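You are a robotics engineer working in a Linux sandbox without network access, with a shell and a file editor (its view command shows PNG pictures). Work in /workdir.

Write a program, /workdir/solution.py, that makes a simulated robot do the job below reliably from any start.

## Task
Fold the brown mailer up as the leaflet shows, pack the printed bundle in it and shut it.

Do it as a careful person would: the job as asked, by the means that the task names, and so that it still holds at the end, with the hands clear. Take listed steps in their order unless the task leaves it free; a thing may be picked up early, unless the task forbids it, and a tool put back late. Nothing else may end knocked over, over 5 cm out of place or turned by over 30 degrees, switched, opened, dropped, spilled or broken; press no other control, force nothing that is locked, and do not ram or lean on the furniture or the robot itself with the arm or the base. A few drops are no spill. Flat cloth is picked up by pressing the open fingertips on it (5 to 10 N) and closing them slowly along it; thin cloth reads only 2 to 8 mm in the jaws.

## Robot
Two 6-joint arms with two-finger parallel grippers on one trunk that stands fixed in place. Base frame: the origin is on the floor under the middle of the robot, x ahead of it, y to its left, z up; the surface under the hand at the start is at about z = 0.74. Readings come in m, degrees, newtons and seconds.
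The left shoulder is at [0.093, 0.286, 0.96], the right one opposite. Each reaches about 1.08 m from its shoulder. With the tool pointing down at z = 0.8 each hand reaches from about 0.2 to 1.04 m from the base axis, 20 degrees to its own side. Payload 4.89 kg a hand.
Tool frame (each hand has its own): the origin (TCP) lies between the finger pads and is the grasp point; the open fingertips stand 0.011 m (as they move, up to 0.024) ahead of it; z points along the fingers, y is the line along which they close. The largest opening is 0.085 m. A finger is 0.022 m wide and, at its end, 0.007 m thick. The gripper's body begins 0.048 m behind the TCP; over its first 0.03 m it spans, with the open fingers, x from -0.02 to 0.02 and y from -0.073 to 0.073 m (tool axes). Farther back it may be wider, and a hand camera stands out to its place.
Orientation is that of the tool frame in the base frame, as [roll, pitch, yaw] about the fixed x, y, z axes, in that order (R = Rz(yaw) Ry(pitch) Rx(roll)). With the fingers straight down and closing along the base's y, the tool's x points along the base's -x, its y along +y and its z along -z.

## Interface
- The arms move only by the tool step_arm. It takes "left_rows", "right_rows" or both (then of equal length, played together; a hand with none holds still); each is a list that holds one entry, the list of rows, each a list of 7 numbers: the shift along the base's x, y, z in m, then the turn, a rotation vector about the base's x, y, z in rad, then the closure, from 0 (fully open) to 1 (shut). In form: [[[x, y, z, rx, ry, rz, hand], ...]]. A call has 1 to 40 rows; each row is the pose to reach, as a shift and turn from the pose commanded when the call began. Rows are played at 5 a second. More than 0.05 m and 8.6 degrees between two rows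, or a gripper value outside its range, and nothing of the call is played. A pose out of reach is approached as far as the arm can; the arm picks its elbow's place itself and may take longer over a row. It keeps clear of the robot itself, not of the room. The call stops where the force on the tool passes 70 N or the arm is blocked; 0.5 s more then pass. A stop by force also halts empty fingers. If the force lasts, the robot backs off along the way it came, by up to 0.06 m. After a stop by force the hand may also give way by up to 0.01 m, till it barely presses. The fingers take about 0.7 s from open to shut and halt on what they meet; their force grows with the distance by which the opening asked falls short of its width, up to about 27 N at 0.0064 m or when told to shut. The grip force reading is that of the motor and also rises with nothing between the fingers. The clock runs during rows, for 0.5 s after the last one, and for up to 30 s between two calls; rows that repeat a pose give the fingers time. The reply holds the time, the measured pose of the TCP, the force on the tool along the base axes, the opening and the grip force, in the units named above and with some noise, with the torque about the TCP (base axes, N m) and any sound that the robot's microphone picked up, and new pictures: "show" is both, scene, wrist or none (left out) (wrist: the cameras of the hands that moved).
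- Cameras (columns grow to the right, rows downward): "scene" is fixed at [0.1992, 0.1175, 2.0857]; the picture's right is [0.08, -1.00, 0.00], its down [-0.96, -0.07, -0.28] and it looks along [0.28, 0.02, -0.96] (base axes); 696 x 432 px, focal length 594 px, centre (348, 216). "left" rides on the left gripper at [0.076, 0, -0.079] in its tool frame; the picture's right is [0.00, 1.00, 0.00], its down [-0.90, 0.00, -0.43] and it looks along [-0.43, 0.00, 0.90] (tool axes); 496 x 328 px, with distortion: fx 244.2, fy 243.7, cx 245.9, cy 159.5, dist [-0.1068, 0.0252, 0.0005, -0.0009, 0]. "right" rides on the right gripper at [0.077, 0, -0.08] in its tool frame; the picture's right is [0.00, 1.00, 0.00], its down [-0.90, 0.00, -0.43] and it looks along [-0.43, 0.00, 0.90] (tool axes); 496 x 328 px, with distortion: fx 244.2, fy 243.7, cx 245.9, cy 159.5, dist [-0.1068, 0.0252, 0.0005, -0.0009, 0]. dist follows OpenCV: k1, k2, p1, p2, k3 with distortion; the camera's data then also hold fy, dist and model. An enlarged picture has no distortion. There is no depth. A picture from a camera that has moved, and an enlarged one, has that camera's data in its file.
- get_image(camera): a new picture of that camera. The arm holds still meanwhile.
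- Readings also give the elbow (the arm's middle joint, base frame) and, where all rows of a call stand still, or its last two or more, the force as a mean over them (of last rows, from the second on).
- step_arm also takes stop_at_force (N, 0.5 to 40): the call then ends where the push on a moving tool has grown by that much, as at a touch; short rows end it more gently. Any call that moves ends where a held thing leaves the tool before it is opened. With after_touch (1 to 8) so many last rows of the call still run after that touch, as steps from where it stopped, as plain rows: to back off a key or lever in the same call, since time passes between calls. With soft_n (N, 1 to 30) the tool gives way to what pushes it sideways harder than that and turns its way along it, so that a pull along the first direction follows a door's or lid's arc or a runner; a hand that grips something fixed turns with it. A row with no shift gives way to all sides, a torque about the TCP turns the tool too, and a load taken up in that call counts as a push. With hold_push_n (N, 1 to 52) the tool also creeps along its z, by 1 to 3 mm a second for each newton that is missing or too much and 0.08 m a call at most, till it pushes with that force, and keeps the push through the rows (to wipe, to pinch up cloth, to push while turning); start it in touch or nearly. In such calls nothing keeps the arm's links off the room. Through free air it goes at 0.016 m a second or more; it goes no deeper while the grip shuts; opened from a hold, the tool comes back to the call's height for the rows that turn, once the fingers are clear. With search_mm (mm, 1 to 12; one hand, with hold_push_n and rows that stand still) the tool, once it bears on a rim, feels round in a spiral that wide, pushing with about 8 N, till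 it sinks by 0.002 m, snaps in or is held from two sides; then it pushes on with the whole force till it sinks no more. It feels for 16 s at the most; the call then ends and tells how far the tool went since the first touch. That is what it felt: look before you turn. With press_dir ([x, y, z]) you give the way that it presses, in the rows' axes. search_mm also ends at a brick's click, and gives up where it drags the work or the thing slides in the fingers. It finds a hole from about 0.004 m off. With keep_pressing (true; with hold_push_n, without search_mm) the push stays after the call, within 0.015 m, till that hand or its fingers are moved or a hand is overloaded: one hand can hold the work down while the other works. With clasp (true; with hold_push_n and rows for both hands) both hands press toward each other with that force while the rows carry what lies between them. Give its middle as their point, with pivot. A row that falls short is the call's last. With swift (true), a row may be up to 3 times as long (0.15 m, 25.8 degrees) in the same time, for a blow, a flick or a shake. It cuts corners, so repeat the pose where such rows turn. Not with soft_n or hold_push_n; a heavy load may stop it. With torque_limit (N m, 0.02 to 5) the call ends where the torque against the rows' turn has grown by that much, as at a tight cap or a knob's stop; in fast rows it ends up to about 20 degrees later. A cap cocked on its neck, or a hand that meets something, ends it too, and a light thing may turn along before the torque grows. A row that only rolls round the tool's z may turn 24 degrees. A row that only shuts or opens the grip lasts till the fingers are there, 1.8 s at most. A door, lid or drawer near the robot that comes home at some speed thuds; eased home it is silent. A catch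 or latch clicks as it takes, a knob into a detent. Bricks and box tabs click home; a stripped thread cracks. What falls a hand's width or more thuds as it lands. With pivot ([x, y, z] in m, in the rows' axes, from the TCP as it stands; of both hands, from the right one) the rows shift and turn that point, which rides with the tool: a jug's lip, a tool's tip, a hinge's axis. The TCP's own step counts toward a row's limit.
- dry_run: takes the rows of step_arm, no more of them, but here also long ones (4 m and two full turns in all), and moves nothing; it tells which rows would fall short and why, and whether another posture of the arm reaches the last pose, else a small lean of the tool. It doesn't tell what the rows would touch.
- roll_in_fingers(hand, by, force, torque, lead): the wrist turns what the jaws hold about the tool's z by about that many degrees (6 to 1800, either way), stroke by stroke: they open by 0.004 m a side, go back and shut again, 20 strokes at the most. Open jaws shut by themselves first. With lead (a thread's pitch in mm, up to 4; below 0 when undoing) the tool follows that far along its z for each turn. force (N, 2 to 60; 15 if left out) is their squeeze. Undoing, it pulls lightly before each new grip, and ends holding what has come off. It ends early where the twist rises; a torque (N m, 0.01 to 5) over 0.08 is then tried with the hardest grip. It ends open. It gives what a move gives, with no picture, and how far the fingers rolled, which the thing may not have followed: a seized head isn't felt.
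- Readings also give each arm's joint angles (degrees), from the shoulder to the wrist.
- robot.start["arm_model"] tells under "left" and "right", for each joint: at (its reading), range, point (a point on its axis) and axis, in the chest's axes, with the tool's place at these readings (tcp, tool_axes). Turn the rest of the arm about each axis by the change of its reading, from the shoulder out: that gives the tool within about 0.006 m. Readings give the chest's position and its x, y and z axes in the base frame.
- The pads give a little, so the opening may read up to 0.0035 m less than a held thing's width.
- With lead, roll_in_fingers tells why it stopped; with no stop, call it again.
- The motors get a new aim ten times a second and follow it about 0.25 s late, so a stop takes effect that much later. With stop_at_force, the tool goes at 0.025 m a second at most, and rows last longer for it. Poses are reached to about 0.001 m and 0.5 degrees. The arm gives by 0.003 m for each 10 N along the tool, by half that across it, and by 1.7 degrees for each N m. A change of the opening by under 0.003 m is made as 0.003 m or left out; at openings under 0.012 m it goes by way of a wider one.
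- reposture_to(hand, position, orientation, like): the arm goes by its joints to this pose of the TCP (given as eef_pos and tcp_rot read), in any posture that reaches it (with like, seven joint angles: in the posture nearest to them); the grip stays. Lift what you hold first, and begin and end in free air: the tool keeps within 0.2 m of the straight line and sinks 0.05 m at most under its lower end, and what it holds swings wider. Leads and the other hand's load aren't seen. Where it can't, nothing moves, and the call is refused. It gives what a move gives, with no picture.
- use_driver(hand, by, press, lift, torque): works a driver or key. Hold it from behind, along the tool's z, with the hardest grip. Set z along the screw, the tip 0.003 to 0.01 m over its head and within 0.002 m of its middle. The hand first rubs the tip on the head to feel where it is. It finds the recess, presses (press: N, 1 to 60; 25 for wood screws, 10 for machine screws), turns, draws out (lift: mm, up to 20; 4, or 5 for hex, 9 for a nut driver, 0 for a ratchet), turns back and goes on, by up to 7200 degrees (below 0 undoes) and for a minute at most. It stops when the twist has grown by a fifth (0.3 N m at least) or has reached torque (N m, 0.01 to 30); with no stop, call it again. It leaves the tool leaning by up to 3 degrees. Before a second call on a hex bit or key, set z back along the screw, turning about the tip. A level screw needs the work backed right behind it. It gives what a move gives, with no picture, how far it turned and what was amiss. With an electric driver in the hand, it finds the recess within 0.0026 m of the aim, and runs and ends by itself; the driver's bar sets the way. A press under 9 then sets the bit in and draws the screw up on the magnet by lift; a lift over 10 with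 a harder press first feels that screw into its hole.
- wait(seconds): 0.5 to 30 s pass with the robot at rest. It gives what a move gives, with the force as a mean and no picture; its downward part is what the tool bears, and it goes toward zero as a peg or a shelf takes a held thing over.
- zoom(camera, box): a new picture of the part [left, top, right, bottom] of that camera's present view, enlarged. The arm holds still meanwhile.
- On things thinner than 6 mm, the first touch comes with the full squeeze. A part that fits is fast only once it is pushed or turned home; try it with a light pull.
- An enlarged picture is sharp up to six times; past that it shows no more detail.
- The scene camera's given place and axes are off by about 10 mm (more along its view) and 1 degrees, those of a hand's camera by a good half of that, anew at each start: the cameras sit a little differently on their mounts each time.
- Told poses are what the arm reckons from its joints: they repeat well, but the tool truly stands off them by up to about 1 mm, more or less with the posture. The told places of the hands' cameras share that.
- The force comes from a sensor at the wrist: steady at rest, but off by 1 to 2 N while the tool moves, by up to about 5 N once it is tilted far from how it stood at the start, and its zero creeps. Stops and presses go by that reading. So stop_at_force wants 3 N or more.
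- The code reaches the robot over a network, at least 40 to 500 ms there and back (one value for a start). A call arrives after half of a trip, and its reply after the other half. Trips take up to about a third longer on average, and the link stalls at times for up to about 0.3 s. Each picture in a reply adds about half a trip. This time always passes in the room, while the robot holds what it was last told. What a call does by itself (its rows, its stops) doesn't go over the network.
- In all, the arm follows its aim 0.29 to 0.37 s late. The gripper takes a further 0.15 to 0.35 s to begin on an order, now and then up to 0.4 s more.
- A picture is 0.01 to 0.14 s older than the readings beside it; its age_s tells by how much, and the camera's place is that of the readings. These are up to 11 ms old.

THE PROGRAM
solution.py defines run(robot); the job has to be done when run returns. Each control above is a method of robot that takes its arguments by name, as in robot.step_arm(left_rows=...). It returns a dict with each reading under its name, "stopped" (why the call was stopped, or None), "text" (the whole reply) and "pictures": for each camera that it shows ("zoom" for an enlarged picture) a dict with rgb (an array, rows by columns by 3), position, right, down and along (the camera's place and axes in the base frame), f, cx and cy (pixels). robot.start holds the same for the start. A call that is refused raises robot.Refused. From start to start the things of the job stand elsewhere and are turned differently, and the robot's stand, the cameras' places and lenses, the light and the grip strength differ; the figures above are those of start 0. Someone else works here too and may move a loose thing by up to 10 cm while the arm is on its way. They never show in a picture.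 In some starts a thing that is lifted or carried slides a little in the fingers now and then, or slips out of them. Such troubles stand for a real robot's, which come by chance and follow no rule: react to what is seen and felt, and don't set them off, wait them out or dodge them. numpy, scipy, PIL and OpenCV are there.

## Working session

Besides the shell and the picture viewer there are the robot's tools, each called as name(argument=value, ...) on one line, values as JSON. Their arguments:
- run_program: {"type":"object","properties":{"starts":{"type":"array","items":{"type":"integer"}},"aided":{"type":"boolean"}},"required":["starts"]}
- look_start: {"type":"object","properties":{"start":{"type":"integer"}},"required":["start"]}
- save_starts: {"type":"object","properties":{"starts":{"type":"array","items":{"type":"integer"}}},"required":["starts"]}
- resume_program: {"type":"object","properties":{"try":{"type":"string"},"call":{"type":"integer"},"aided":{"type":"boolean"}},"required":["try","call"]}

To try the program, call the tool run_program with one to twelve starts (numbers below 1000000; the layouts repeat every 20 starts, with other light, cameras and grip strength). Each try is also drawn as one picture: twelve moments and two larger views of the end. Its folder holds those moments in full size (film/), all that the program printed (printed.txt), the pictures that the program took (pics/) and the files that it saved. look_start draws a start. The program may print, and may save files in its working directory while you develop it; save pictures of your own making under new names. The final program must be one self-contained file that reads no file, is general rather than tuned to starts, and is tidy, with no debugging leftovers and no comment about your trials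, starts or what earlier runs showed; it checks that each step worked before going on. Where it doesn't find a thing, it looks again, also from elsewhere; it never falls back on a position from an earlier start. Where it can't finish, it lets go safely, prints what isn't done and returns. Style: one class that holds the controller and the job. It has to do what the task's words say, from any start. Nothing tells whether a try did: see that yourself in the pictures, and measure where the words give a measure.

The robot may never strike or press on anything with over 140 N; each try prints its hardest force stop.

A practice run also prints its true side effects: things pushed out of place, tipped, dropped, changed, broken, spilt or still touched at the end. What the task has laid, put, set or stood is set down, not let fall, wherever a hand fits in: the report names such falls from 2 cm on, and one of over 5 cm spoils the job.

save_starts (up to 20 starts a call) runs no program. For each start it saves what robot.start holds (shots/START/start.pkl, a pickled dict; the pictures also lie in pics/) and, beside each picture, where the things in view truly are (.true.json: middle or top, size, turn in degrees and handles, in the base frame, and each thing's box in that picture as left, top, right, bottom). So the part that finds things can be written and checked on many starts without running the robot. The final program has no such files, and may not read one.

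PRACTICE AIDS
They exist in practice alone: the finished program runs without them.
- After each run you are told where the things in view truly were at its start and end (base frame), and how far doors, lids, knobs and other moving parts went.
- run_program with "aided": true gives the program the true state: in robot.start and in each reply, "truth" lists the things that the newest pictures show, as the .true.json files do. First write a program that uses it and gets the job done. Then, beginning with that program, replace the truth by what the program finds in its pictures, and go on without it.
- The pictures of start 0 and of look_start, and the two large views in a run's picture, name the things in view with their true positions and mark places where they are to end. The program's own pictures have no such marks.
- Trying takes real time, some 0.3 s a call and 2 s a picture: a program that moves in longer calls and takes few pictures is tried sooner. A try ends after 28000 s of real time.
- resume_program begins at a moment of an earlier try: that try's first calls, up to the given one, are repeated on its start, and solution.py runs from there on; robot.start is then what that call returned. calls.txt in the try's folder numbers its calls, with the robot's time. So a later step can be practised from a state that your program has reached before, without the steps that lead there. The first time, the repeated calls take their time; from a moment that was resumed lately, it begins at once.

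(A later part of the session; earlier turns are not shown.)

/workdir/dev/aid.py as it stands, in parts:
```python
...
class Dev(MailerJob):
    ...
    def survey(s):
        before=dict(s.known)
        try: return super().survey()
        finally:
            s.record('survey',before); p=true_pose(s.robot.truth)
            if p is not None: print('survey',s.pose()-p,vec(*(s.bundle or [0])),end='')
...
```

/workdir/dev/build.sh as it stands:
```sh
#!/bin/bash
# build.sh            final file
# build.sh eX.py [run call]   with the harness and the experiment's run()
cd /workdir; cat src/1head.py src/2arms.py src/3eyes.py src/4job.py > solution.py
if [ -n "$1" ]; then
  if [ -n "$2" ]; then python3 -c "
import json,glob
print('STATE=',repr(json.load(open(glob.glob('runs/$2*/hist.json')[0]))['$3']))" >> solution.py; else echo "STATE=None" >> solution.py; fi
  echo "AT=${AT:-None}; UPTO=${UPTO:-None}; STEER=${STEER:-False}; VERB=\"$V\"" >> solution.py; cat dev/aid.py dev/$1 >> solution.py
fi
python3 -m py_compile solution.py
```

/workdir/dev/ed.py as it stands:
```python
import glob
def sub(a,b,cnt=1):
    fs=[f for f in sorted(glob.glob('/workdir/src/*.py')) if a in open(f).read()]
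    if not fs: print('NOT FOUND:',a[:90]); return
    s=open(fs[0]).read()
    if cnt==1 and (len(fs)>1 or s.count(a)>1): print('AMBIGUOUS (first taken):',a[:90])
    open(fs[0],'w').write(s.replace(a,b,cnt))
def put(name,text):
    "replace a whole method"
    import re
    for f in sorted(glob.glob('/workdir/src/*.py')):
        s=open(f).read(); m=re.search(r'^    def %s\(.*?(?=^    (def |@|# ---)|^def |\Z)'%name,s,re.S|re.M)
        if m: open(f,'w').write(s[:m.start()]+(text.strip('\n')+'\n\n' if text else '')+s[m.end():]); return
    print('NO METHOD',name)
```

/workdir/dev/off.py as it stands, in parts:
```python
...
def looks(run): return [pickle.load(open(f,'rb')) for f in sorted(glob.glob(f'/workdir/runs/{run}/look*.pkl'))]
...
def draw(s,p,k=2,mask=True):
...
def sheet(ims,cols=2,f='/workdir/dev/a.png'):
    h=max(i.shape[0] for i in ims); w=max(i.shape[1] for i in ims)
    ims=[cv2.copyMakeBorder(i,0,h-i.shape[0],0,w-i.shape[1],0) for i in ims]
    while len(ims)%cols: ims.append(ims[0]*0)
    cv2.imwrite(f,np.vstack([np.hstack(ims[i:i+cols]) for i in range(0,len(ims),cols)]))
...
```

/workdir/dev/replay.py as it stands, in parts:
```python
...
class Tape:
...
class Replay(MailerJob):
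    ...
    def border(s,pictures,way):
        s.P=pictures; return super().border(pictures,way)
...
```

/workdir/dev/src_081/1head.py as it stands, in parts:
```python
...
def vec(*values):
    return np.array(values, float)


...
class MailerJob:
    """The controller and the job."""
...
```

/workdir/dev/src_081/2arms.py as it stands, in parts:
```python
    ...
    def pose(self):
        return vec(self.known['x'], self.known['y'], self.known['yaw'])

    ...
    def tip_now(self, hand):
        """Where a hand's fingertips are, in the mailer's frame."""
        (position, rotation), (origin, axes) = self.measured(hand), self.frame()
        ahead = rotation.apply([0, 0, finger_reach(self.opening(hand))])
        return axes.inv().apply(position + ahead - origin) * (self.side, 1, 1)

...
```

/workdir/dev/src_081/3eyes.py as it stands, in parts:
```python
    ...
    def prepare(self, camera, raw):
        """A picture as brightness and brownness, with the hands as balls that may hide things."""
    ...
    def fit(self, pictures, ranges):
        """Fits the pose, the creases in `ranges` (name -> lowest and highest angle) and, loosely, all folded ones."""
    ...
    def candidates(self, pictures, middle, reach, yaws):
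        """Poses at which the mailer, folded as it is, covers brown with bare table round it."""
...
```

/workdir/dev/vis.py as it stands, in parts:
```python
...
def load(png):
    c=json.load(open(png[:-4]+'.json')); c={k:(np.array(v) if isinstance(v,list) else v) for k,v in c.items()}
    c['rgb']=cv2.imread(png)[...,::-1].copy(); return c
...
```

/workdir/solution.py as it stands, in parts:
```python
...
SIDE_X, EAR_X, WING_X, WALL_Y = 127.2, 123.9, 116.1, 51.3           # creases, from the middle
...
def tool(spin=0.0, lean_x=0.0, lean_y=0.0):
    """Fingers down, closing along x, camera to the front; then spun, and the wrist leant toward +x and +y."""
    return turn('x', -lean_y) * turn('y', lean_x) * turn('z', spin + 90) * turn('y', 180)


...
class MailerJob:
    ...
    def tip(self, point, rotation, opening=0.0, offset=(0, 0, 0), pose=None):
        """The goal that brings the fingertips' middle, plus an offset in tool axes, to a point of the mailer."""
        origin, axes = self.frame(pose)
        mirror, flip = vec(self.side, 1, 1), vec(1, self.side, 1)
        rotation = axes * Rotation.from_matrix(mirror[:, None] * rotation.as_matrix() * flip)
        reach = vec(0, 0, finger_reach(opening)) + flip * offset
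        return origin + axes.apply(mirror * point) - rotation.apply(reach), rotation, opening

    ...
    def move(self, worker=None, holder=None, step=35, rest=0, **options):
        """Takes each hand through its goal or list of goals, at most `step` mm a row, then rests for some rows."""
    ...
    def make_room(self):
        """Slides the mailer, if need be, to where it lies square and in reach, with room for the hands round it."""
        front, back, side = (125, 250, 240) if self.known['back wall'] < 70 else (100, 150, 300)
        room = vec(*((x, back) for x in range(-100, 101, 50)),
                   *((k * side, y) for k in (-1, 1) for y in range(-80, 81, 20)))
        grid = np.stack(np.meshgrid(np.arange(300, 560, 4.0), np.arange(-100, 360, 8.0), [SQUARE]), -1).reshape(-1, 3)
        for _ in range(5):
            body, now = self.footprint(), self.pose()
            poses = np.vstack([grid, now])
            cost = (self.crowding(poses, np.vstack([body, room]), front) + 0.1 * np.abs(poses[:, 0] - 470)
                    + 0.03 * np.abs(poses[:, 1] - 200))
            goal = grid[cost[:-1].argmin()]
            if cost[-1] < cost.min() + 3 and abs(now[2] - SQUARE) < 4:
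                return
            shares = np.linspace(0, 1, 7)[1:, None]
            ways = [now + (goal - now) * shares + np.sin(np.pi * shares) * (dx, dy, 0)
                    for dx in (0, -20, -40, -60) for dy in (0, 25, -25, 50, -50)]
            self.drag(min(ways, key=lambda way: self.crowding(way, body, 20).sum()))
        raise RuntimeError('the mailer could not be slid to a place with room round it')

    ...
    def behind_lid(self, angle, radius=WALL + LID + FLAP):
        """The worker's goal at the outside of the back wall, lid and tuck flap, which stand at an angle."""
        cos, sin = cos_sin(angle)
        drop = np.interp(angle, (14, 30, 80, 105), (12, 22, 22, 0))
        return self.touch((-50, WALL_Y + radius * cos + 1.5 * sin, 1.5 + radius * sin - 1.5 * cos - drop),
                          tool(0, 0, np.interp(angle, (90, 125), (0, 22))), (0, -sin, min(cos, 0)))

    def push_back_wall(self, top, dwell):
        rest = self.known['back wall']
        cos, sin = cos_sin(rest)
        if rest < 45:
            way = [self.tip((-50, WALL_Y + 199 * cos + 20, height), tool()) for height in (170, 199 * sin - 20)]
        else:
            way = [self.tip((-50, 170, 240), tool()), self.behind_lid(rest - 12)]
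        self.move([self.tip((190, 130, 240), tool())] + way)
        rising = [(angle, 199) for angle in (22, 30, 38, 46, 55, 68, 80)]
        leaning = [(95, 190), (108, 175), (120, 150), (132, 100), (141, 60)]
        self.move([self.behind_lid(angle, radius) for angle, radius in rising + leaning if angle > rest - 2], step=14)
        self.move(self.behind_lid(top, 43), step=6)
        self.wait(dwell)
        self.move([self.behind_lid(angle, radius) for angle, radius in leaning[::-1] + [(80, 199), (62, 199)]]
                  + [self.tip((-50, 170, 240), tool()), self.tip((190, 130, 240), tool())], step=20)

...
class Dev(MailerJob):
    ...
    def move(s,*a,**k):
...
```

```bash
cd /workdir && cat > dev/track.py <<'EOF'
"track.py RUN: follows the mailer through a plain run's pictures; usage from other scripts"
import sys; sys.path.insert(0,'/workdir/dev')
from replay import *
def pair(s,run,files):
    D=[json.load(open(f)) for f in files]; s.reading=dict(s.reading); out=[]
    for f,d in zip(files,D):
        h='left' if 'left' in f else 'right'; r,dn,al=(vec(*d[k]) for k in ('right','down','along'))
        z=-0.43*dn+0.9027*al; z/=np.linalg.norm(z); x=np.cross(r,z); R=Rotation.from_matrix(np.c_[x,r,z])
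        s.reading.update({h+'_eef_pos':vec(*d['position'])-R.apply([.076,0,-.079]),h+'_tcp_rot':R.as_euler('xyz',degrees=True),h+'_width':0.0})
    for f,d in zip(files,D):
        d['rgb']=cv2.imread(f[:-4]+'png')[...,::-1]; out.append(MailerJob.prepare(s,'left' if 'left' in f else 'right',d))
    return out
def start(run):
    s=Replay(Tape(run)); s.survey(); F=s.robot.files[s.robot.i:]
    return s,[F[i:i+2] for i in range(0,len(F)-1,2)]
EOF
cat > /tmp/t.py <<'EOF'
import sys; sys.path.insert(0,'/workdir/dev')
from track import *
run='081_start127'; s,prs=start(run); ims=[]
for k,fs in enumerate(prs[:15]):
    P=pair(s,run,fs); R={'front wall':(0,100)} if k<8 else {'back wall':(0,100)}; before=dict(s.known)
    a=s.fit(P,R)
    if a<.6:
        s.known=before; x,y,yaw,_=s.candidates(P,s.pose(),130,s.known['yaw']+np.arange(-30,31,2))[0]; s.known.update(x=x,y=y,yaw=yaw); a=s.fit(P,R)
    lim=s.limits; s.limits={}; b=s.border(P,1); s.limits=lim
    print(k,fs[0][-13:-10],s.pose(),'%.2f'%a,[round(s.known[n]) for n in ('front wall','back wall')],None if b is None else np.round([b[0]+b[1]*200,b[1]*100]), s.tip_now('left').round(),s.tip_now('right').round())
    ims.append([draw(s,p,1) for p in P])
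pickle.dump(ims,open('/tmp/ims.pkl','wb'))
EOF
python3 /tmp/t.py; sed -n 62,92p runs/081_start127/calls.txt | awk '{printf "%s:%s%s ",$1,$2,substr($4,1,1)}'
```

```text
0 022 [ 412.2  139.4 -111.2] 0.97 [-1, 0] [710.   7.] [-207.   -9.  189.] [148. 131. 190.]
1 026 [ 412.   139.5 -111.2] 0.97 [-1, 0] None [-143.  -11.   93.] [146.  -9.  92.]
2 034 [436.5 204.8 -93.6] 0.98 [-1, 0] [712.   7.] [-208.   -0.  200.] [192.  27. 200.]
3 036 [436.5 204.9 -93.6] 0.98 [-1, 0] [712.   7.] [-208.   -0.  200.] [192.  27. 200.]
4 040 [436.2 203.6 -93.6] 0.96 [-1, 0] [669.  39.] [-1.  0. 91.] [191.  27. 200.]
5 045 [436.3 203.7 -93.6] 0.97 [-1, 0] [667.  40.] [-0.  0.  4.] [191.  26. 200.]
6 065 [441.7 204.2 -93.8] 0.88 [87, 0] [666.  40.] [ 1. -1.  4.] [199.  19. 200.]
7 069 [440.5 204.8 -93.5] 0.91 [86, 0] [712.   7.] [-201.   -2.  198.] [200.  20. 200.]
8 072 [441.1 204.5 -93.7] 0.89 [86, 0] [699.   7.] [-26.  66.  93.] [200.  20. 200.]
9 077 [441.2 204.6 -93.7] 0.88 [85, -1] [661.  42.] [-26.  66.   6.] [200.  19. 200.]
10 091 [445.9 203.8 -94. ] 0.93 [82, 11] [660.  42.] [-61.   4.   5.] [199.  19. 199.]
11 098 [445.2 203.9 -93.7] 0.87 [82, 10] [501.   5.] [-201.   -3.  198.] [147. -10.   9.]
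12 110 [443.7 204.1 -93.2] 0.77 [82, 87] [495.   8.] [-201.   -0.  198.] [147. -10.   9.]
13 114 [443.7 203.6 -93.2] 0.82 [82, 86] [722.   5.] [-201.    0.  198.] [199.  21. 199.]
14 117 [443.5 203.8 -93.1] 0.86 [81, 65] None [-144.   -1.   88.] [144.  -0.  90.]
62:94.8s 63:94.9g 64:95.1g 65:97.2s 66:98.8s 67:100.7s 68:106.0s 69:108.2s 70:110.7s 71:112.9s 72:114.4s 73:117.8s 74:117.9g 75:118.0g 76:125.9s 77:127.6s 78:128.6s 79:131.4s 80:131.5g 81:131.7g 82:139.3s 83:147.9s 84:149.4s 85:165.0w 86:174.0s 87:176.9s 88:177.0g 89:177.2g 90:188.2s 91:188.3g 92:188.4g 
```

```bash
cd /workdir && cat > /tmp/t2.py <<'EOF'
import sys; sys.path.insert(0,'/workdir/dev')
from off import *
ims=pickle.load(open('/tmp/ims.pkl','rb')); sheet(ims[10]+ims[11],2)
import collections
v=[]
for d in sorted(glob.glob('/workdir/runs/07[0-4]_*')+glob.glob('/workdir/runs/082*')):
    for L in looks(os.path.basename(d)):
        if L.get('ranges')=={'back wall':(0,60)}: v.append((d[-6:],round(L['after']['back wall']),round(L['truth']['back wall']['now']),round(L['truth'].get('lid',{}).get('now',-9))))
print([f'{a[-2:]}:{b}/{c}' for a,b,c,d in v])
EOF
python3 /tmp/t2.py
```

```text
['27:18/19', '27:17/19', '28:18/19', '28:16/19', '31:20/19', '31:19/19', '32:17/19', '32:19/19', '29:19/19', '29:20/19', '33:18/19', '33:19/19', '35:19/19', '35:17/19', '36:19/19', '36:18/19', '37:18/20', '37:18/20', '38:18/19', '38:17/19', '39:19/19', '39:17/19', '40:18/19', '40:18/19', '29:19/20', '29:20/20', '38:19/19', '38:18/19', '40:18/19', '40:18/19', '44:18/19', '44:18/19', '45:18/19', '45:17/19', '50:18/18', '50:17/18', '54:18/19', '54:18/19', '27:18/20', '27:18/20', '29:19/20', '29:17/20']
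```

View /workdir/dev/a.png

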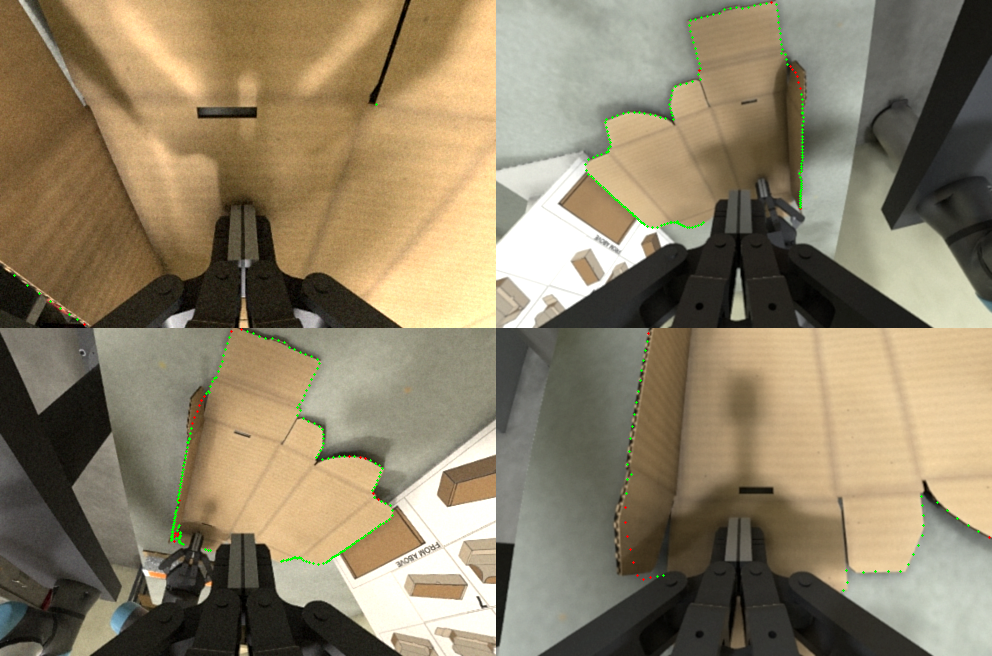

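```bash
cd /workdir && cat > /tmp/t.py <<'EOF'
import sys; sys.path.insert(0,'/workdir/dev')
from track import *
run='081_start129'; s,prs=start(run); ims=[]; s.known.update(x=468,y=211,yaw=-88); s.known.update({'front wall':86,'back wall':86})
E=['right back ear','right front ear']
for k,fs in list(enumerate(prs))[17:29]:
    P=pair(s,run,fs); before=dict(s.known)
    hold=abs(s.tip_now('left')[0])<40
    R={n:(-90,124) for n in E} if hold else {}
    a=s.fit(P,R)
    if a<.6: s.known=before
    print(k,fs[0][-13:-10],s.pose(),'%.2f'%a,[round(s.known[n]) for n in ['front wall','back wall']+E], s.tip_now('left').round(),s.tip_now('right').round())
    ims.append([draw(s,p,1) for p in P])
pickle.dump(ims,open('/tmp/ims.pkl','wb'))
EOF
python3 /tmp/t.py; sed -n 112,165p runs/081_start129/calls.txt | awk '{printf "%s:%s%s ",$1,$2,substr($4,1,1)}'
```

```text
17 138 [461.4 202.5 -89.8] 0.63 [84, 89, 0, 0] [-145.    0.   89.] [143.  -0.  91.]
18 145 [469.  210.5 -90.4] 0.76 [91, 87, 0, 0] [-203.    7.  198.] [200.   8. 201.]
19 147 [467.4 210.3 -90. ] 0.76 [93, 86, 0, 0] [-203.   10.  198.] [200.   9. 200.]
20 151 [468.6 210.5 -90.1] 0.93 [92, 87, -13, -41] [-4.  4. 91.] [200.   8. 200.]
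21 156 [467.9 210.8 -90.1] 0.94 [91, 87, -14, -39] [-4.  7.  5.] [200.   8. 201.]
22 166 [468.1 211.3 -90. ] 0.90 [91, 83, 92, -40] [-4.  7.  5.] [201.   9. 201.]
23 176 [471.  214.1 -88.2] 0.88 [84, 83, 92, 96] [-3.  5.  5.] [204.  -1. 201.]
24 179 [469.6 212.8 -88.1] 0.82 [86, 82, 92, 98] [-203.   18.  198.] [202.   1. 201.]
25 182 [468.1 213.7 -88.2] 0.83 [85, 83, 91, 99] [-202.   19.  198.] [ 4.  6. 93.]
26 188 [468.2 212.7 -88.4] 0.75 [85, 83, 91, 99] [-203.   18.  199.] [3. 5. 6.]
27 198 [468.4 213.6 -88.4] 0.78 [85, 83, 92, 99] [-200.   15.  197.] [3. 5. 6.]
28 207 [468.5 213.  -88. ] 0.82 [86, 82, 92, 99] [-201.   18.  198.] [2. 6. 6.]
112:244.5s 113:244.5g 114:244.7g 115:246.3s 116:247.8s 117:249.7s 118:250.9s 119:253.7s 120:253.8g 121:253.9g 122:254.8g 123:254.9g 124:257.7s 125:257.8g 126:257.9g 127:262.9s 128:264.5s 129:265.4s 130:265.4g 131:265.6g 132:271.1s 133:272.4s 134:278.2s 135:288.8w 136:291.8s 137:293.5s 138:293.5g 139:293.6g 140:297.6s 141:299.2s 142:304.0s 143:314.6w 144:318.7s 145:321.5s 146:321.6g 147:321.7g 148:326.4s 149:326.4g 150:326.6g 151:329.4s 152:329.5g 153:329.6g 154:334.5s 155:336.2s 156:337.2s 157:338.0s 158:338.1g 159:338.2g 160:343.9s 161:345.1s 162:350.1s 163:360.7w 164:364.6s 165:366.2s 
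```

```bash
cd /workdir && cat > /tmp/p5.py <<'EOF'
from ed import *
sub("front, back, side = (125, 250, 240)","front, back, side = (125, 260, 240)")
sub('''            way = [self.tip((-50, WALL_Y + 199 * cos + 20, height), tool()) for height in (170, 199 * sin - 20)]''',
'''            way = [self.tip((-50, WALL_Y + 199 * cos + 20, height), tool()) for height in (170, max(199 * sin - 20, 4))]''')
sub("for angle in (22, 30, 38, 46, 55, 68, 80)]","for angle in (rest + 2, 22, 30, 38, 46, 55, 68, 80)]")
sub('''        self.move([self.behind_lid(angle, radius) for angle, radius in rising + leaning if angle > rest - 2], step=14)''',
'''        self.move([self.behind_lid(angle, radius) for angle, radius in rising + leaning if angle >= rest + 2], step=14)''')
EOF
PYTHONPATH=dev python3 /tmp/p5.py; dev/build.sh; awk 'length>120' solution.py | wc -l; diff <(cat dev/src_081/*.py) solution.py; grep -n -i -E "truth|debug|start [0-9]|run 0|pickle|open\(" solution.py
```

```text
0
684c684
<         front, back, side = (125, 250, 240) if self.known['back wall'] < 70 else (100, 150, 300)
---
>         front, back, side = (125, 260, 240) if self.known['back wall'] < 70 else (100, 150, 300)
859c859
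<             way = [self.tip((-50, WALL_Y + 199 * cos + 20, height), tool()) for height in (170, 199 * sin - 20)]
---
>             way = [self.tip((-50, WALL_Y + 199 * cos + 20, height), tool()) for height in (170, max(199 * sin - 20, 4))]
863c863
<         rising = [(angle, 199) for angle in (22, 30, 38, 46, 55, 68, 80)]
---
>         rising = [(angle, 199) for angle in (rest + 2, 22, 30, 38, 46, 55, 68, 80)]
865c865
<         self.move([self.behind_lid(angle, radius) for angle, radius in rising + leaning if angle > rest - 2], step=14)
---
>         self.move([self.behind_lid(angle, radius) for angle, radius in rising + leaning if angle >= rest + 2], step=14)
```

run_program(starts=[141,142,146,150,151,152,155,156,157,159], aided=false)

```text
start 141: the program ran to its end; ended at 717 s after 383 calls; force stops 0; side effects: none; picture: runs/083_start141/film.png
truly, at the start (base frame, m): brown mailer middle [0.385, 0.17, 0.741], turned -106.0 degrees; printed bundle middle [0.39, -0.163, 0.766], turned 17.0 degrees; brown mailer inside top [0.389, 0.169, 0.743], turned -106.0 degrees; brown mailer right lid wing middle [0.497, -0.003, 0.741], turned to 0.0 degrees (shut 90.0, open 0.0); brown mailer right back ear middle [0.419, 0.008, 0.741], turned to 0.0 degrees (shut 90.0, open 0.0); brown mailer tuck flap middle [0.604, 0.107, 0.741], turned to -0.0 degrees (shut 90.0, open 0.0); brown mailer left inner wall middle [0.444, 0.375, 0.741], turned to 0.0 degrees (shut 90.0, open 0.0); brown mailer left wall top middle [0.436, 0.347, 0.741], turned to 0.0 degrees (shut 90.0, open 0.0); bundle board middle [0.39, -0.163, 0.743], turned -73.0 degrees; brown mailer left back ear middle [0.499, 0.29, 0.741], turned to 0.0 degrees (shut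 90.0, open 0.0); brown mailer left outer wall middle [0.428, 0.318, 0.741], turned to -0.0 degrees (shut 90.0, open 0.0); brown mailer lid middle [0.534, 0.128, 0.741], turned to -0.0 degrees (shut 90.0, open 0.0); mailer leaflet middle [0.785, 0.135, 0.873], turned -109.0 degrees; brown mailer left lid wing middle [0.572, 0.257, 0.741], turned to 0.0 degrees (shut 90.0, open 0.0); brown mailer left front ear middle [0.352, 0.332, 0.741], turned to -0.0 degrees (shut 90.0, open 0.0); brown mailer right inner wall middle [0.327, -0.035, 0.741], turned to 0.0 degrees (shut 90.0, open 0.0)
truly, at the end (base frame, m): brown mailer left wall top middle [0.478, 0.364, 0.794], turned to 94.7 degrees (shut 90.0, open 0.0); brown mailer right wall top middle [0.47, 0.115, 0.794], turned to 93.9 degrees (shut 90.0, open 0.0); brown mailer left lid wing middle [0.478, 0.356, 0.774], turned to 88.8 degrees (shut 90.0, open 0.0); brown mailer left outer wall middle [0.478, 0.367, 0.768], turned to 89.5 degrees (shut 90.0, open 0.0); brown mailer right lid wing middle [0.471, 0.123, 0.774], turned to 88.8 degrees (shut 90.0, open 0.0); brown mailer right outer wall middle [0.47, 0.112, 0.768], turned to 89.5 degrees (shut 90.0, open 0.0); brown mailer left inner wall middle [0.477, 0.36, 0.768], turned to 84.5 degrees (shut 90.0, open 0.0); brown mailer right inner wall middle [0.47, 0.119, 0.768], turned to 85.3 degrees (shut 90.0, open 0.0); brown mailer lid middle [0.474, 0.239, 0.793], turned to 90.6 degrees (shut 90.0, open 0.0); brown mailer back wall middle [0.525, 0.238, 0.768], turned to 91.2 degrees (shut 90.0, open 0.0); brown mailer tuck flap middle [0.425, 0.241, 0.768], turned to 88.9 degrees (shut 90.0, open 0.0); brown mailer front wall middle [0.422, 0.241, 0.768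], turned to 89.3 degrees (shut 90.0, open 0.0); bundle board middle [0.39, -0.163, 0.743], turned -73.0 degrees; mailer leaflet middle [0.785, 0.135, 0.873], turned -109.0 degrees
truly, parts that move: brown mailer right lid wing turns from 90 (shut) to 0 (open) degrees: 0 at the start, 0 to 149.1 on the way, 88.8 at the end; brown mailer right back ear turns from 90 (shut) to 0 (open) degrees: 0 at the start, -27.9 to 150 on the way, 89.4 at the end; brown mailer tuck flap turns from 90 (shut) to 0 (open) degrees: -0 at the start, -0.8 to 142.1 on the way, 88.9 at the end; brown mailer left inner wall turns from 90 (shut) to 0 (open) degrees: 0 at the start, -17.6 to 109.2 on the way, 84.5 at the end; brown mailer left wall top turns from 90 (shut) to 0 (open) degrees: 0 at the start, -13.9 to 98.8 on the way, 94.7 at the end; brown mailer left back ear turns from 90 (shut) to 0 (open) degrees: 0 at the start, -27.9 to 153.3 on the way, 89.4 at the end; brown mailer left outer wall turns from 90 (shut) to 0 (open) degrees: -0 at the start, -0 to 90.5 on the way, 89.5 at the end; brown mailer lid turns from 90 (shut) to 0 (open) degrees: -0 at the start, -2 to 91.5 on the way, 90.6 at the end
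The mailer is folded, packed and shut.

start 142: the program ran to its end; ended at 783 s after 391 calls; force stops 0; side effects: none; picture: runs/083_start142/film.png
truly, at the start (base frame, m): brown mailer middle [0.455, 0.121, 0.741], turned -119.0 degrees; printed bundle middle [0.446, -0.225, 0.766], turned 176.0 degrees; brown mailer inside top [0.459, 0.119, 0.743], turned -119.0 degrees; brown mailer left outer wall middle [0.529, 0.256, 0.741], turned to -0.0 degrees (shut 90.0, open 0.0); bundle board middle [0.446, -0.225, 0.743], turned 86.0 degrees; brown mailer left back ear middle [0.593, 0.212, 0.741], turned to 0.0 degrees (shut 90.0, open 0.0); brown mailer left wall top middle [0.544, 0.282, 0.741], turned to 0.0 degrees (shut 90.0, open 0.0); brown mailer right lid wing middle [0.526, -0.072, 0.741], turned to 0.0 degrees (shut 90.0, open 0.0); brown mailer left front ear middle [0.458, 0.286, 0.741], turned to -0.0 degrees (shut 90.0, open 0.0); brown mailer left inner wall middle [0.557, 0.307, 0.741], turned to 0.0 degrees (shut 90.0, open 0.0); brown mailer back wall middle [0.524, 0.083, 0.741], turned to -0.0 degrees (shut 90.0, open 0.0); brown mailer left lid wing middle [0.656, 0.165, 0.741], turned to 0.0 degrees (shut 90.0, open 0.0); brown mailer front wall middle [0.387, 0.158, 0.741], turned to 0.0 degrees (shut 90.0, open 0.0); brown mailer lid middle [0.591, 0.046, 0.741], turned to -0.0 degrees (shut 90.0, open 0.0); brown mailer tuck flap middle [0.655, 0.011, 0.741], turned to -0.0 degrees (shut 90.0, open 0.0); brown mailer right back ear middle [0.452, -0.044, 0.741], turned to 0.0 degrees (shut 90.0, open 0.0)
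truly, at the end (base frame, m): brown mailer middle [0.476, 0.213, 0.741], turned -91.0 degrees; brown mailer left wall top middle [0.479, 0.337, 0.794], turned to 94.7 degrees (shut 90.0, open 0.0); brown mailer right wall top middle [0.473, 0.088, 0.794], turned to 93.9 degrees (shut 90.0, open 0.0); brown mailer left lid wing middle [0.476, 0.329, 0.791], turned to 88.2 degrees (shut 90.0, open 0.0); brown mailer right lid wing middle [0.47, 0.096, 0.791], turned to 88.2 degrees (shut 90.0, open 0.0); brown mailer left outer wall middle [0.479, 0.34, 0.768], turned to 89.5 degrees (shut 90.0, open 0.0); brown mailer right outer wall middle [0.473, 0.085, 0.768], turned to 89.5 degrees (shut 90.0, open 0.0); brown mailer lid middle [0.479, 0.213, 0.809], turned to 71.9 degrees (shut 90.0, open 0.0); brown mailer tuck flap middle [0.429, 0.214, 0.8], turned to 101.8 degrees (shut 90.0, open 0.0); brown mailer back wall middle [0.527, 0.211, 0.768], turned to 91.1 degrees (shut 90.0, open 0.0); brown mailer front wall middle [0.424, 0.214, 0.768], turned to 89.3 degrees (shut 90.0, open 0.0); bundle board middle [0.446, -0.225, 0.743], turned 86.0 degrees; mailer leaflet middle [0.826, 0.074, 0.873], turned -100.0 degrees
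truly, parts that move: brown mailer left outer wall turns from 90 (shut) to 0 (open) degrees: -0 at the start, -0 to 90.5 on the way, 89.5 at the end; brown mailer left back ear turns from 90 (shut) to 0 (open) degrees: 0 at the start, -27.8 to 153.4 on the way, 89.4 at the end; brown mailer left wall top turns from 90 (shut) to 0 (open) degrees: 0 at the start, -13.5 to 99.1 on the way, 94.7 at the end; brown mailer right lid wing turns from 90 (shut) to 0 (open) degrees: 0 at the start, -0.1 to 146.3 on the way, 88.2 at the end; brown mailer left front ear turns from 90 (shut) to 0 (open) degrees: -0 at the start, -27.9 to 153 on the way, 89.4 at the end; brown mailer left inner wall turns from 90 (shut) to 0 (open) degrees: 0 at the start, -18.2 to 109.4 on the way, 84.5 at the end; brown mailer back wall turns from 90 (shut) to 0 (open) degrees: -0 at the start, -0 to 147.8 on the way, 91.1 at the end; brown mailer left lid wing turns from 90 (shut) to 0 (open) degrees: 0 at the start, -1 to 148.5 on the way, 88.2 at the end
The mailer is folded, packed and shut.

start 146: the program ran to its end; ended at 737 s after 386 calls; force stops 0; side effects: none; picture: runs/083_start146/film.png
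truly, at the start (base frame, m): brown mailer middle [0.371, 0.221, 0.741], turned -115.0 degrees; printed bundle middle [0.389, -0.19, 0.766], turned -139.0 degrees; brown mailer inside top [0.374, 0.219, 0.743], turned -115.0 degrees; brown mailer right lid wing middle [0.454, 0.033, 0.741], turned to 0.0 degrees (shut 90.0, open 0.0); bundle board middle [0.389, -0.19, 0.743], turned 131.0 degrees; brown mailer tuck flap middle [0.576, 0.124, 0.741], turned to -0.0 degrees (shut 90.0, open 0.0); brown mailer right back ear middle [0.378, 0.056, 0.741], turned to 0.0 degrees (shut 90.0, open 0.0); brown mailer left inner wall middle [0.461, 0.414, 0.741], turned to 0.0 degrees (shut 90.0, open 0.0); brown mailer left wall top middle [0.449, 0.388, 0.741], turned to 0.0 degrees (shut 90.0, open 0.0); brown mailer lid middle [0.51, 0.155, 0.741], turned to -0.0 degrees (shut 90.0, open 0.0); brown mailer left back ear middle [0.502, 0.321, 0.741], turned to 0.0 degrees (shut 90.0, open 0.0); brown mailer left outer wall middle [0.436, 0.36, 0.741], turned to -0.0 degrees (shut 90.0, open 0.0); brown mailer left lid wing middle [0.568, 0.277, 0.741], turned to 0.0 degrees (shut 90.0, open 0.0); brown mailer right inner wall middle [0.28, 0.029, 0.741], turned to 0.0 degrees (shut 90.0, open 0.0); brown mailer right wall top middle [0.292, 0.055, 0.741], turned to 0.0 degrees (shut 90.0, open 0.0); brown mailer right outer wall middle [0.305, 0.082, 0.741], turned to -0.0 degrees (shut 90.0, open 0.0)
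truly, at the end (base frame, m): brown mailer left wall top middle [0.472, 0.364, 0.794], turned to 94.7 degrees (shut 90.0, open 0.0); brown mailer right wall top middle [0.464, 0.116, 0.794], turned to 93.9 degrees (shut 90.0, open 0.0); brown mailer left outer wall middle [0.472, 0.367, 0.768], turned to 89.5 degrees (shut 90.0, open 0.0); brown mailer left lid wing middle [0.472, 0.356, 0.773], turned to 88.8 degrees (shut 90.0, open 0.0); brown mailer right outer wall middle [0.464, 0.112, 0.768], turned to 89.5 degrees (shut 90.0, open 0.0); brown mailer right lid wing middle [0.465, 0.123, 0.773], turned to 88.8 degrees (shut 90.0, open 0.0); brown mailer left inner wall middle [0.472, 0.36, 0.768], turned to 84.5 degrees (shut 90.0, open 0.0); brown mailer right inner wall middle [0.464, 0.12, 0.768], turned to 85.3 degrees (shut 90.0, open 0.0); brown mailer lid middle [0.468, 0.24, 0.792], turned to 91.3 degrees (shut 90.0, open 0.0); brown mailer back wall middle [0.519, 0.238, 0.768], turned to 91.3 degrees (shut 90.0, open 0.0); brown mailer front wall middle [0.416, 0.241, 0.768], turned to 89.1 degrees (shut 90.0, open 0.0); brown mailer tuck flap middle [0.419, 0.241, 0.767], turned to 88.2 degrees (shut 90.0, open 0.0); bundle board middle [0.389, -0.19, 0.743], turned 131.0 degrees; mailer leaflet middle [0.787, 0.2, 0.873], turned -82.0 degrees
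truly, parts that move: brown mailer right lid wing turns from 90 (shut) to 0 (open) degrees: 0 at the start, -0.4 to 147.1 on the way, 88.8 at the end; brown mailer tuck flap turns from 90 (shut) to 0 (open) degrees: -0 at the start, -0.5 to 142.7 on the way, 88.2 at the end; brown mailer right back ear turns from 90 (shut) to 0 (open) degrees: 0 at the start, -27.8 to 151 on the way, 89.4 at the end; brown mailer left inner wall turns from 90 (shut) to 0 (open) degrees: 0 at the start, -16.3 to 110 on the way, 84.5 at the end; brown mailer left wall top turns from 90 (shut) to 0 (open) degrees: 0 at the start, -12.2 to 98.9 on the way, 94.7 at the end; brown mailer lid turns from 90 (shut) to 0 (open) degrees: -0 at the start, -0.8 to 91.3 on the way, 91.3 at the end; brown mailer left back ear turns from 90 (shut) to 0 (open) degrees: 0 at the start, -27.8 to 153.7 on the way, 89.5 at the end; brown mailer left outer wall turns from 90 (shut) to 0 (open) degrees: -0 at the start, -0 to 90.5 on the way, 89.5 at the end
The mailer is folded, packed and shut.

start 150: the program ran to its end; ended at 760 s after 375 calls; force stops 0; side effects: none; picture: runs/083_start150/film.png
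truly, at the start (base frame, m): brown mailer middle [0.398, 0.033, 0.741], turned -107.0 degrees; printed bundle middle [0.458, -0.286, 0.766], turned -139.0 degrees; brown mailer inside top [0.401, 0.032, 0.743], turned -107.0 degrees; mailer leaflet middle [0.836, 0.121, 0.873], turned -107.0 degrees; brown mailer left lid wing middle [0.586, 0.116, 0.741], turned to 0.0 degrees (shut 90.0, open 0.0); brown mailer left back ear middle [0.514, 0.15, 0.741], turned to 0.0 degrees (shut 90.0, open 0.0); bundle board middle [0.458, -0.286, 0.743], turned 131.0 degrees; brown mailer left inner wall middle [0.461, 0.237, 0.741], turned to 0.0 degrees (shut 90.0, open 0.0); brown mailer left wall top middle [0.452, 0.209, 0.741], turned to 0.0 degrees (shut 90.0, open 0.0); brown mailer left outer wall middle [0.443, 0.18, 0.741], turned to -0.0 degrees (shut 90.0, open 0.0); brown mailer right lid wing middle [0.506, -0.142, 0.741], turned to 0.0 degrees (shut 90.0, open 0.0); brown mailer lid middle [0.545, -0.012, 0.741], turned to -0.0 degrees (shut 90.0, open 0.0); brown mailer tuck flap middle [0.615, -0.034, 0.741], turned to -0.0 degrees (shut 90.0, open 0.0); brown mailer right back ear middle [0.427, -0.129, 0.741], turned to 0.0 degrees (shut 90.0, open 0.0); brown mailer back wall middle [0.472, 0.01, 0.741], turned to -0.0 degrees (shut 90.0, open 0.0); brown mailer left front ear middle [0.368, 0.196, 0.741], turned to -0.0 degrees (shut 90.0, open 0.0)
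truly, at the end (base frame, m): brown mailer left wall top middle [0.476, 0.324, 0.794], turned to 94.7 degrees (shut 90.0, open 0.0); brown mailer right wall top middle [0.468, 0.075, 0.794], turned to 94.1 degrees (shut 90.0, open 0.0); brown mailer left outer wall middle [0.476, 0.327, 0.768], turned to 89.5 degrees (shut 90.0, open 0.0); brown mailer left lid wing middle [0.476, 0.316, 0.773], turned to 88.8 degrees (shut 90.0, open 0.0); brown mailer right outer wall middle [0.468, 0.072, 0.768], turned to 89.5 degrees (shut 90.0, open 0.0); brown mailer right lid wing middle [0.469, 0.083, 0.773], turned to 88.8 degrees (shut 90.0, open 0.0); brown mailer left inner wall middle [0.476, 0.32, 0.768], turned to 84.5 degrees (shut 90.0, open 0.0); brown mailer right inner wall middle [0.468, 0.079, 0.768], turned to 85.1 degrees (shut 90.0, open 0.0); brown mailer lid middle [0.473, 0.199, 0.792], turned to 91.4 degrees (shut 90.0, open 0.0); brown mailer back wall middle [0.523, 0.198, 0.768], turned to 91.2 degrees (shut 90.0, open 0.0); brown mailer front wall middle [0.42, 0.201, 0.768], turned to 89.3 degrees (shut 90.0, open 0.0); brown mailer tuck flap middle [0.423, 0.201, 0.767], turned to 88.1 degrees (shut 90.0, open 0.0); bundle board middle [0.458, -0.286, 0.743], turned 131.0 degrees; mailer leaflet middle [0.836, 0.121, 0.873], turned -107.0 degrees
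truly, parts that move: brown mailer left lid wing turns from 90 (shut) to 0 (open) degrees: 0 at the start, -0.5 to 145.9 on the way, 88.8 at the end; brown mailer left back ear turns from 90 (shut) to 0 (open) degrees: 0 at the start, -32.3 to 151.1 on the way, 89.4 at the end; brown mailer left inner wall turns from 90 (shut) to 0 (open) degrees: 0 at the start, -15.4 to 110.2 on the way, 84.5 at the end; brown mailer left wall top turns from 90 (shut) to 0 (open) degrees: 0 at the start, -12.8 to 98.5 on the way, 94.7 at the end; brown mailer left outer wall turns from 90 (shut) to 0 (open) degrees: -0 at the start, -0 to 90.4 on the way, 89.5 at the end; brown mailer right lid wing turns from 90 (shut) to 0 (open) degrees: 0 at the start, 0 to 147.3 on the way, 88.8 at the end; brown mailer lid turns from 90 (shut) to 0 (open) degrees: -0 at the start, -1.1 to 91.5 on the way, 91.4 at the end; brown mailer tuck flap turns from 90 (shut) to 0 (open) degrees: -0 at the start, -0.3 to 142.8 on the way, 88.1 at the end
The mailer is folded, packed and shut.

start 151: the program ran to its end; ended at 689 s after 371 calls; force stops 0; side effects: none; picture: runs/083_start151/film.png
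truly, at the start (base frame, m): brown mailer middle [0.441, 0.093, 0.741], turned -102.0 degrees; printed bundle middle [0.577, -0.177, 0.766], turned 41.0 degrees; brown mailer inside top [0.445, 0.092, 0.743], turned -102.0 degrees; bundle board middle [0.577, -0.177, 0.743], turned -49.0 degrees; brown mailer left inner wall middle [0.484, 0.302, 0.741], turned to 0.0 degrees (shut 90.0, open 0.0); brown mailer left back ear middle [0.545, 0.221, 0.741], turned to 0.0 degrees (shut 90.0, open 0.0); brown mailer left wall top middle [0.478, 0.273, 0.741], turned to 0.0 degrees (shut 90.0, open 0.0); brown mailer right lid wing middle [0.565, -0.071, 0.741], turned to 0.0 degrees (shut 90.0, open 0.0); brown mailer left outer wall middle [0.472, 0.244, 0.741], turned to -0.0 degrees (shut 90.0, open 0.0); brown mailer left lid wing middle [0.62, 0.194, 0.741], turned to 0.0 degrees (shut 90.0, open 0.0); brown mailer right back ear middle [0.486, -0.066, 0.741], turned to 0.0 degrees (shut 90.0, open 0.0); brown mailer right inner wall middle [0.397, -0.115, 0.741], turned to 0.0 degrees (shut 90.0, open 0.0); brown mailer left front ear middle [0.395, 0.252, 0.741], turned to -0.0 degrees (shut 90.0, open 0.0); brown mailer right wall top middle [0.403, -0.087, 0.741], turned to 0.0 degrees (shut 90.0, open 0.0); brown mailer right outer wall middle [0.409, -0.058, 0.741], turned to -0.0 degrees (shut 90.0, open 0.0); brown mailer back wall middle [0.517, 0.077, 0.741], turned to -0.0 degrees (shut 90.0, open 0.0)
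truly, at the end (base frame, m): brown mailer right wall top middle [0.471, 0.062, 0.794], turned to 93.9 degrees (shut 90.0, open 0.0); brown mailer left wall top middle [0.481, 0.311, 0.794], turned to 94.7 degrees (shut 90.0, open 0.0); brown mailer right lid wing middle [0.472, 0.07, 0.773], turned to 88.8 degrees (shut 90.0, open 0.0); brown mailer right outer wall middle [0.471, 0.059, 0.768], turned to 89.5 degrees (shut 90.0, open 0.0); brown mailer left lid wing middle [0.481, 0.303, 0.773], turned to 88.8 degrees (shut 90.0, open 0.0); brown mailer left outer wall middle [0.481, 0.314, 0.768], turned to 89.5 degrees (shut 90.0, open 0.0); brown mailer right inner wall middle [0.471, 0.066, 0.768], turned to 85.3 degrees (shut 90.0, open 0.0); brown mailer left inner wall middle [0.481, 0.307, 0.768], turned to 84.5 degrees (shut 90.0, open 0.0); brown mailer lid middle [0.477, 0.186, 0.793], turned to 91.1 degrees (shut 90.0, open 0.0); bundle board middle [0.577, -0.177, 0.743], turned -49.0 degrees; brown mailer back wall middle [0.527, 0.184, 0.768], turned to 91.2 degrees (shut 90.0, open 0.0); brown mailer tuck flap middle [0.427, 0.188, 0.767], turned to 88.4 degrees (shut 90.0, open 0.0); brown mailer front wall middle [0.424, 0.188, 0.768], turned to 89.3 degrees (shut 90.0, open 0.0); mailer leaflet middle [0.878, 0.231, 0.873], turned -95.0 degrees
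truly, parts that move: brown mailer left inner wall turns from 90 (shut) to 0 (open) degrees: 0 at the start, -1.3 to 109.7 on the way, 84.5 at the end; brown mailer left back ear turns from 90 (shut) to 0 (open) degrees: 0 at the start, -33.7 to 153.6 on the way, 89.4 at the end; brown mailer left wall top turns from 90 (shut) to 0 (open) degrees: 0 at the start, 0 to 99 on the way, 94.7 at the end; brown mailer right lid wing turns from 90 (shut) to 0 (open) degrees: 0 at the start, -0.6 to 149.8 on the way, 88.8 at the end; brown mailer left outer wall turns from 90 (shut) to 0 (open) degrees: -0 at the start, -0 to 90.5 on the way, 89.5 at the end; brown mailer left lid wing turns from 90 (shut) to 0 (open) degrees: 0 at the start, -0.6 to 150.1 on the way, 88.8 at the end; brown mailer right back ear turns from 90 (shut) to 0 (open) degrees: 0 at the start, -33.7 to 154 on the way, 89.4 at the end; brown mailer right inner wall turns from 90 (shut) to 0 (open) degrees: 0 at the start, -18.3 to 110.5 on the way, 85.3 at the end
The mailer is folded, packed and shut.

start 152: the program ran to its end; ended at 823 s after 395 calls; force stops 0; side effects: none; picture: runs/083_start152/film.png
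truly, at the start (base frame, m): brown mailer middle [0.365, 0.148, 0.741], turned -118.0 degrees; printed bundle middle [0.488, -0.154, 0.766], turned 165.0 degrees; brown mailer inside top [0.368, 0.147, 0.743], turned -118.0 degrees; mailer leaflet middle [0.736, 0.259, 0.873], turned -77.0 degrees; brown mailer tuck flap middle [0.565, 0.041, 0.741], turned to -0.0 degrees (shut 90.0, open 0.0); bundle board middle [0.488, -0.154, 0.743], turned 75.0 degrees; brown mailer left lid wing middle [0.566, 0.194, 0.741], turned to 0.0 degrees (shut 90.0, open 0.0); brown mailer left back ear middle [0.501, 0.241, 0.741], turned to 0.0 degrees (shut 90.0, open 0.0); brown mailer left inner wall middle [0.465, 0.336, 0.741], turned to 0.0 degrees (shut 90.0, open 0.0); brown mailer right lid wing middle [0.438, -0.044, 0.741], turned to 0.0 degrees (shut 90.0, open 0.0); brown mailer left wall top middle [0.452, 0.311, 0.741], turned to 0.0 degrees (shut 90.0, open 0.0); brown mailer lid middle [0.501, 0.076, 0.741], turned to -0.0 degrees (shut 90.0, open 0.0); brown mailer left outer wall middle [0.438, 0.284, 0.741], turned to -0.0 degrees (shut 90.0, open 0.0); brown mailer right back ear middle [0.363, -0.017, 0.741], turned to 0.0 degrees (shut 90.0, open 0.0); brown mailer back wall middle [0.434, 0.112, 0.741], turned to -0.0 degrees (shut 90.0, open 0.0); brown mailer left front ear middle [0.366, 0.314, 0.741], turned to -0.0 degrees (shut 90.0, open 0.0)
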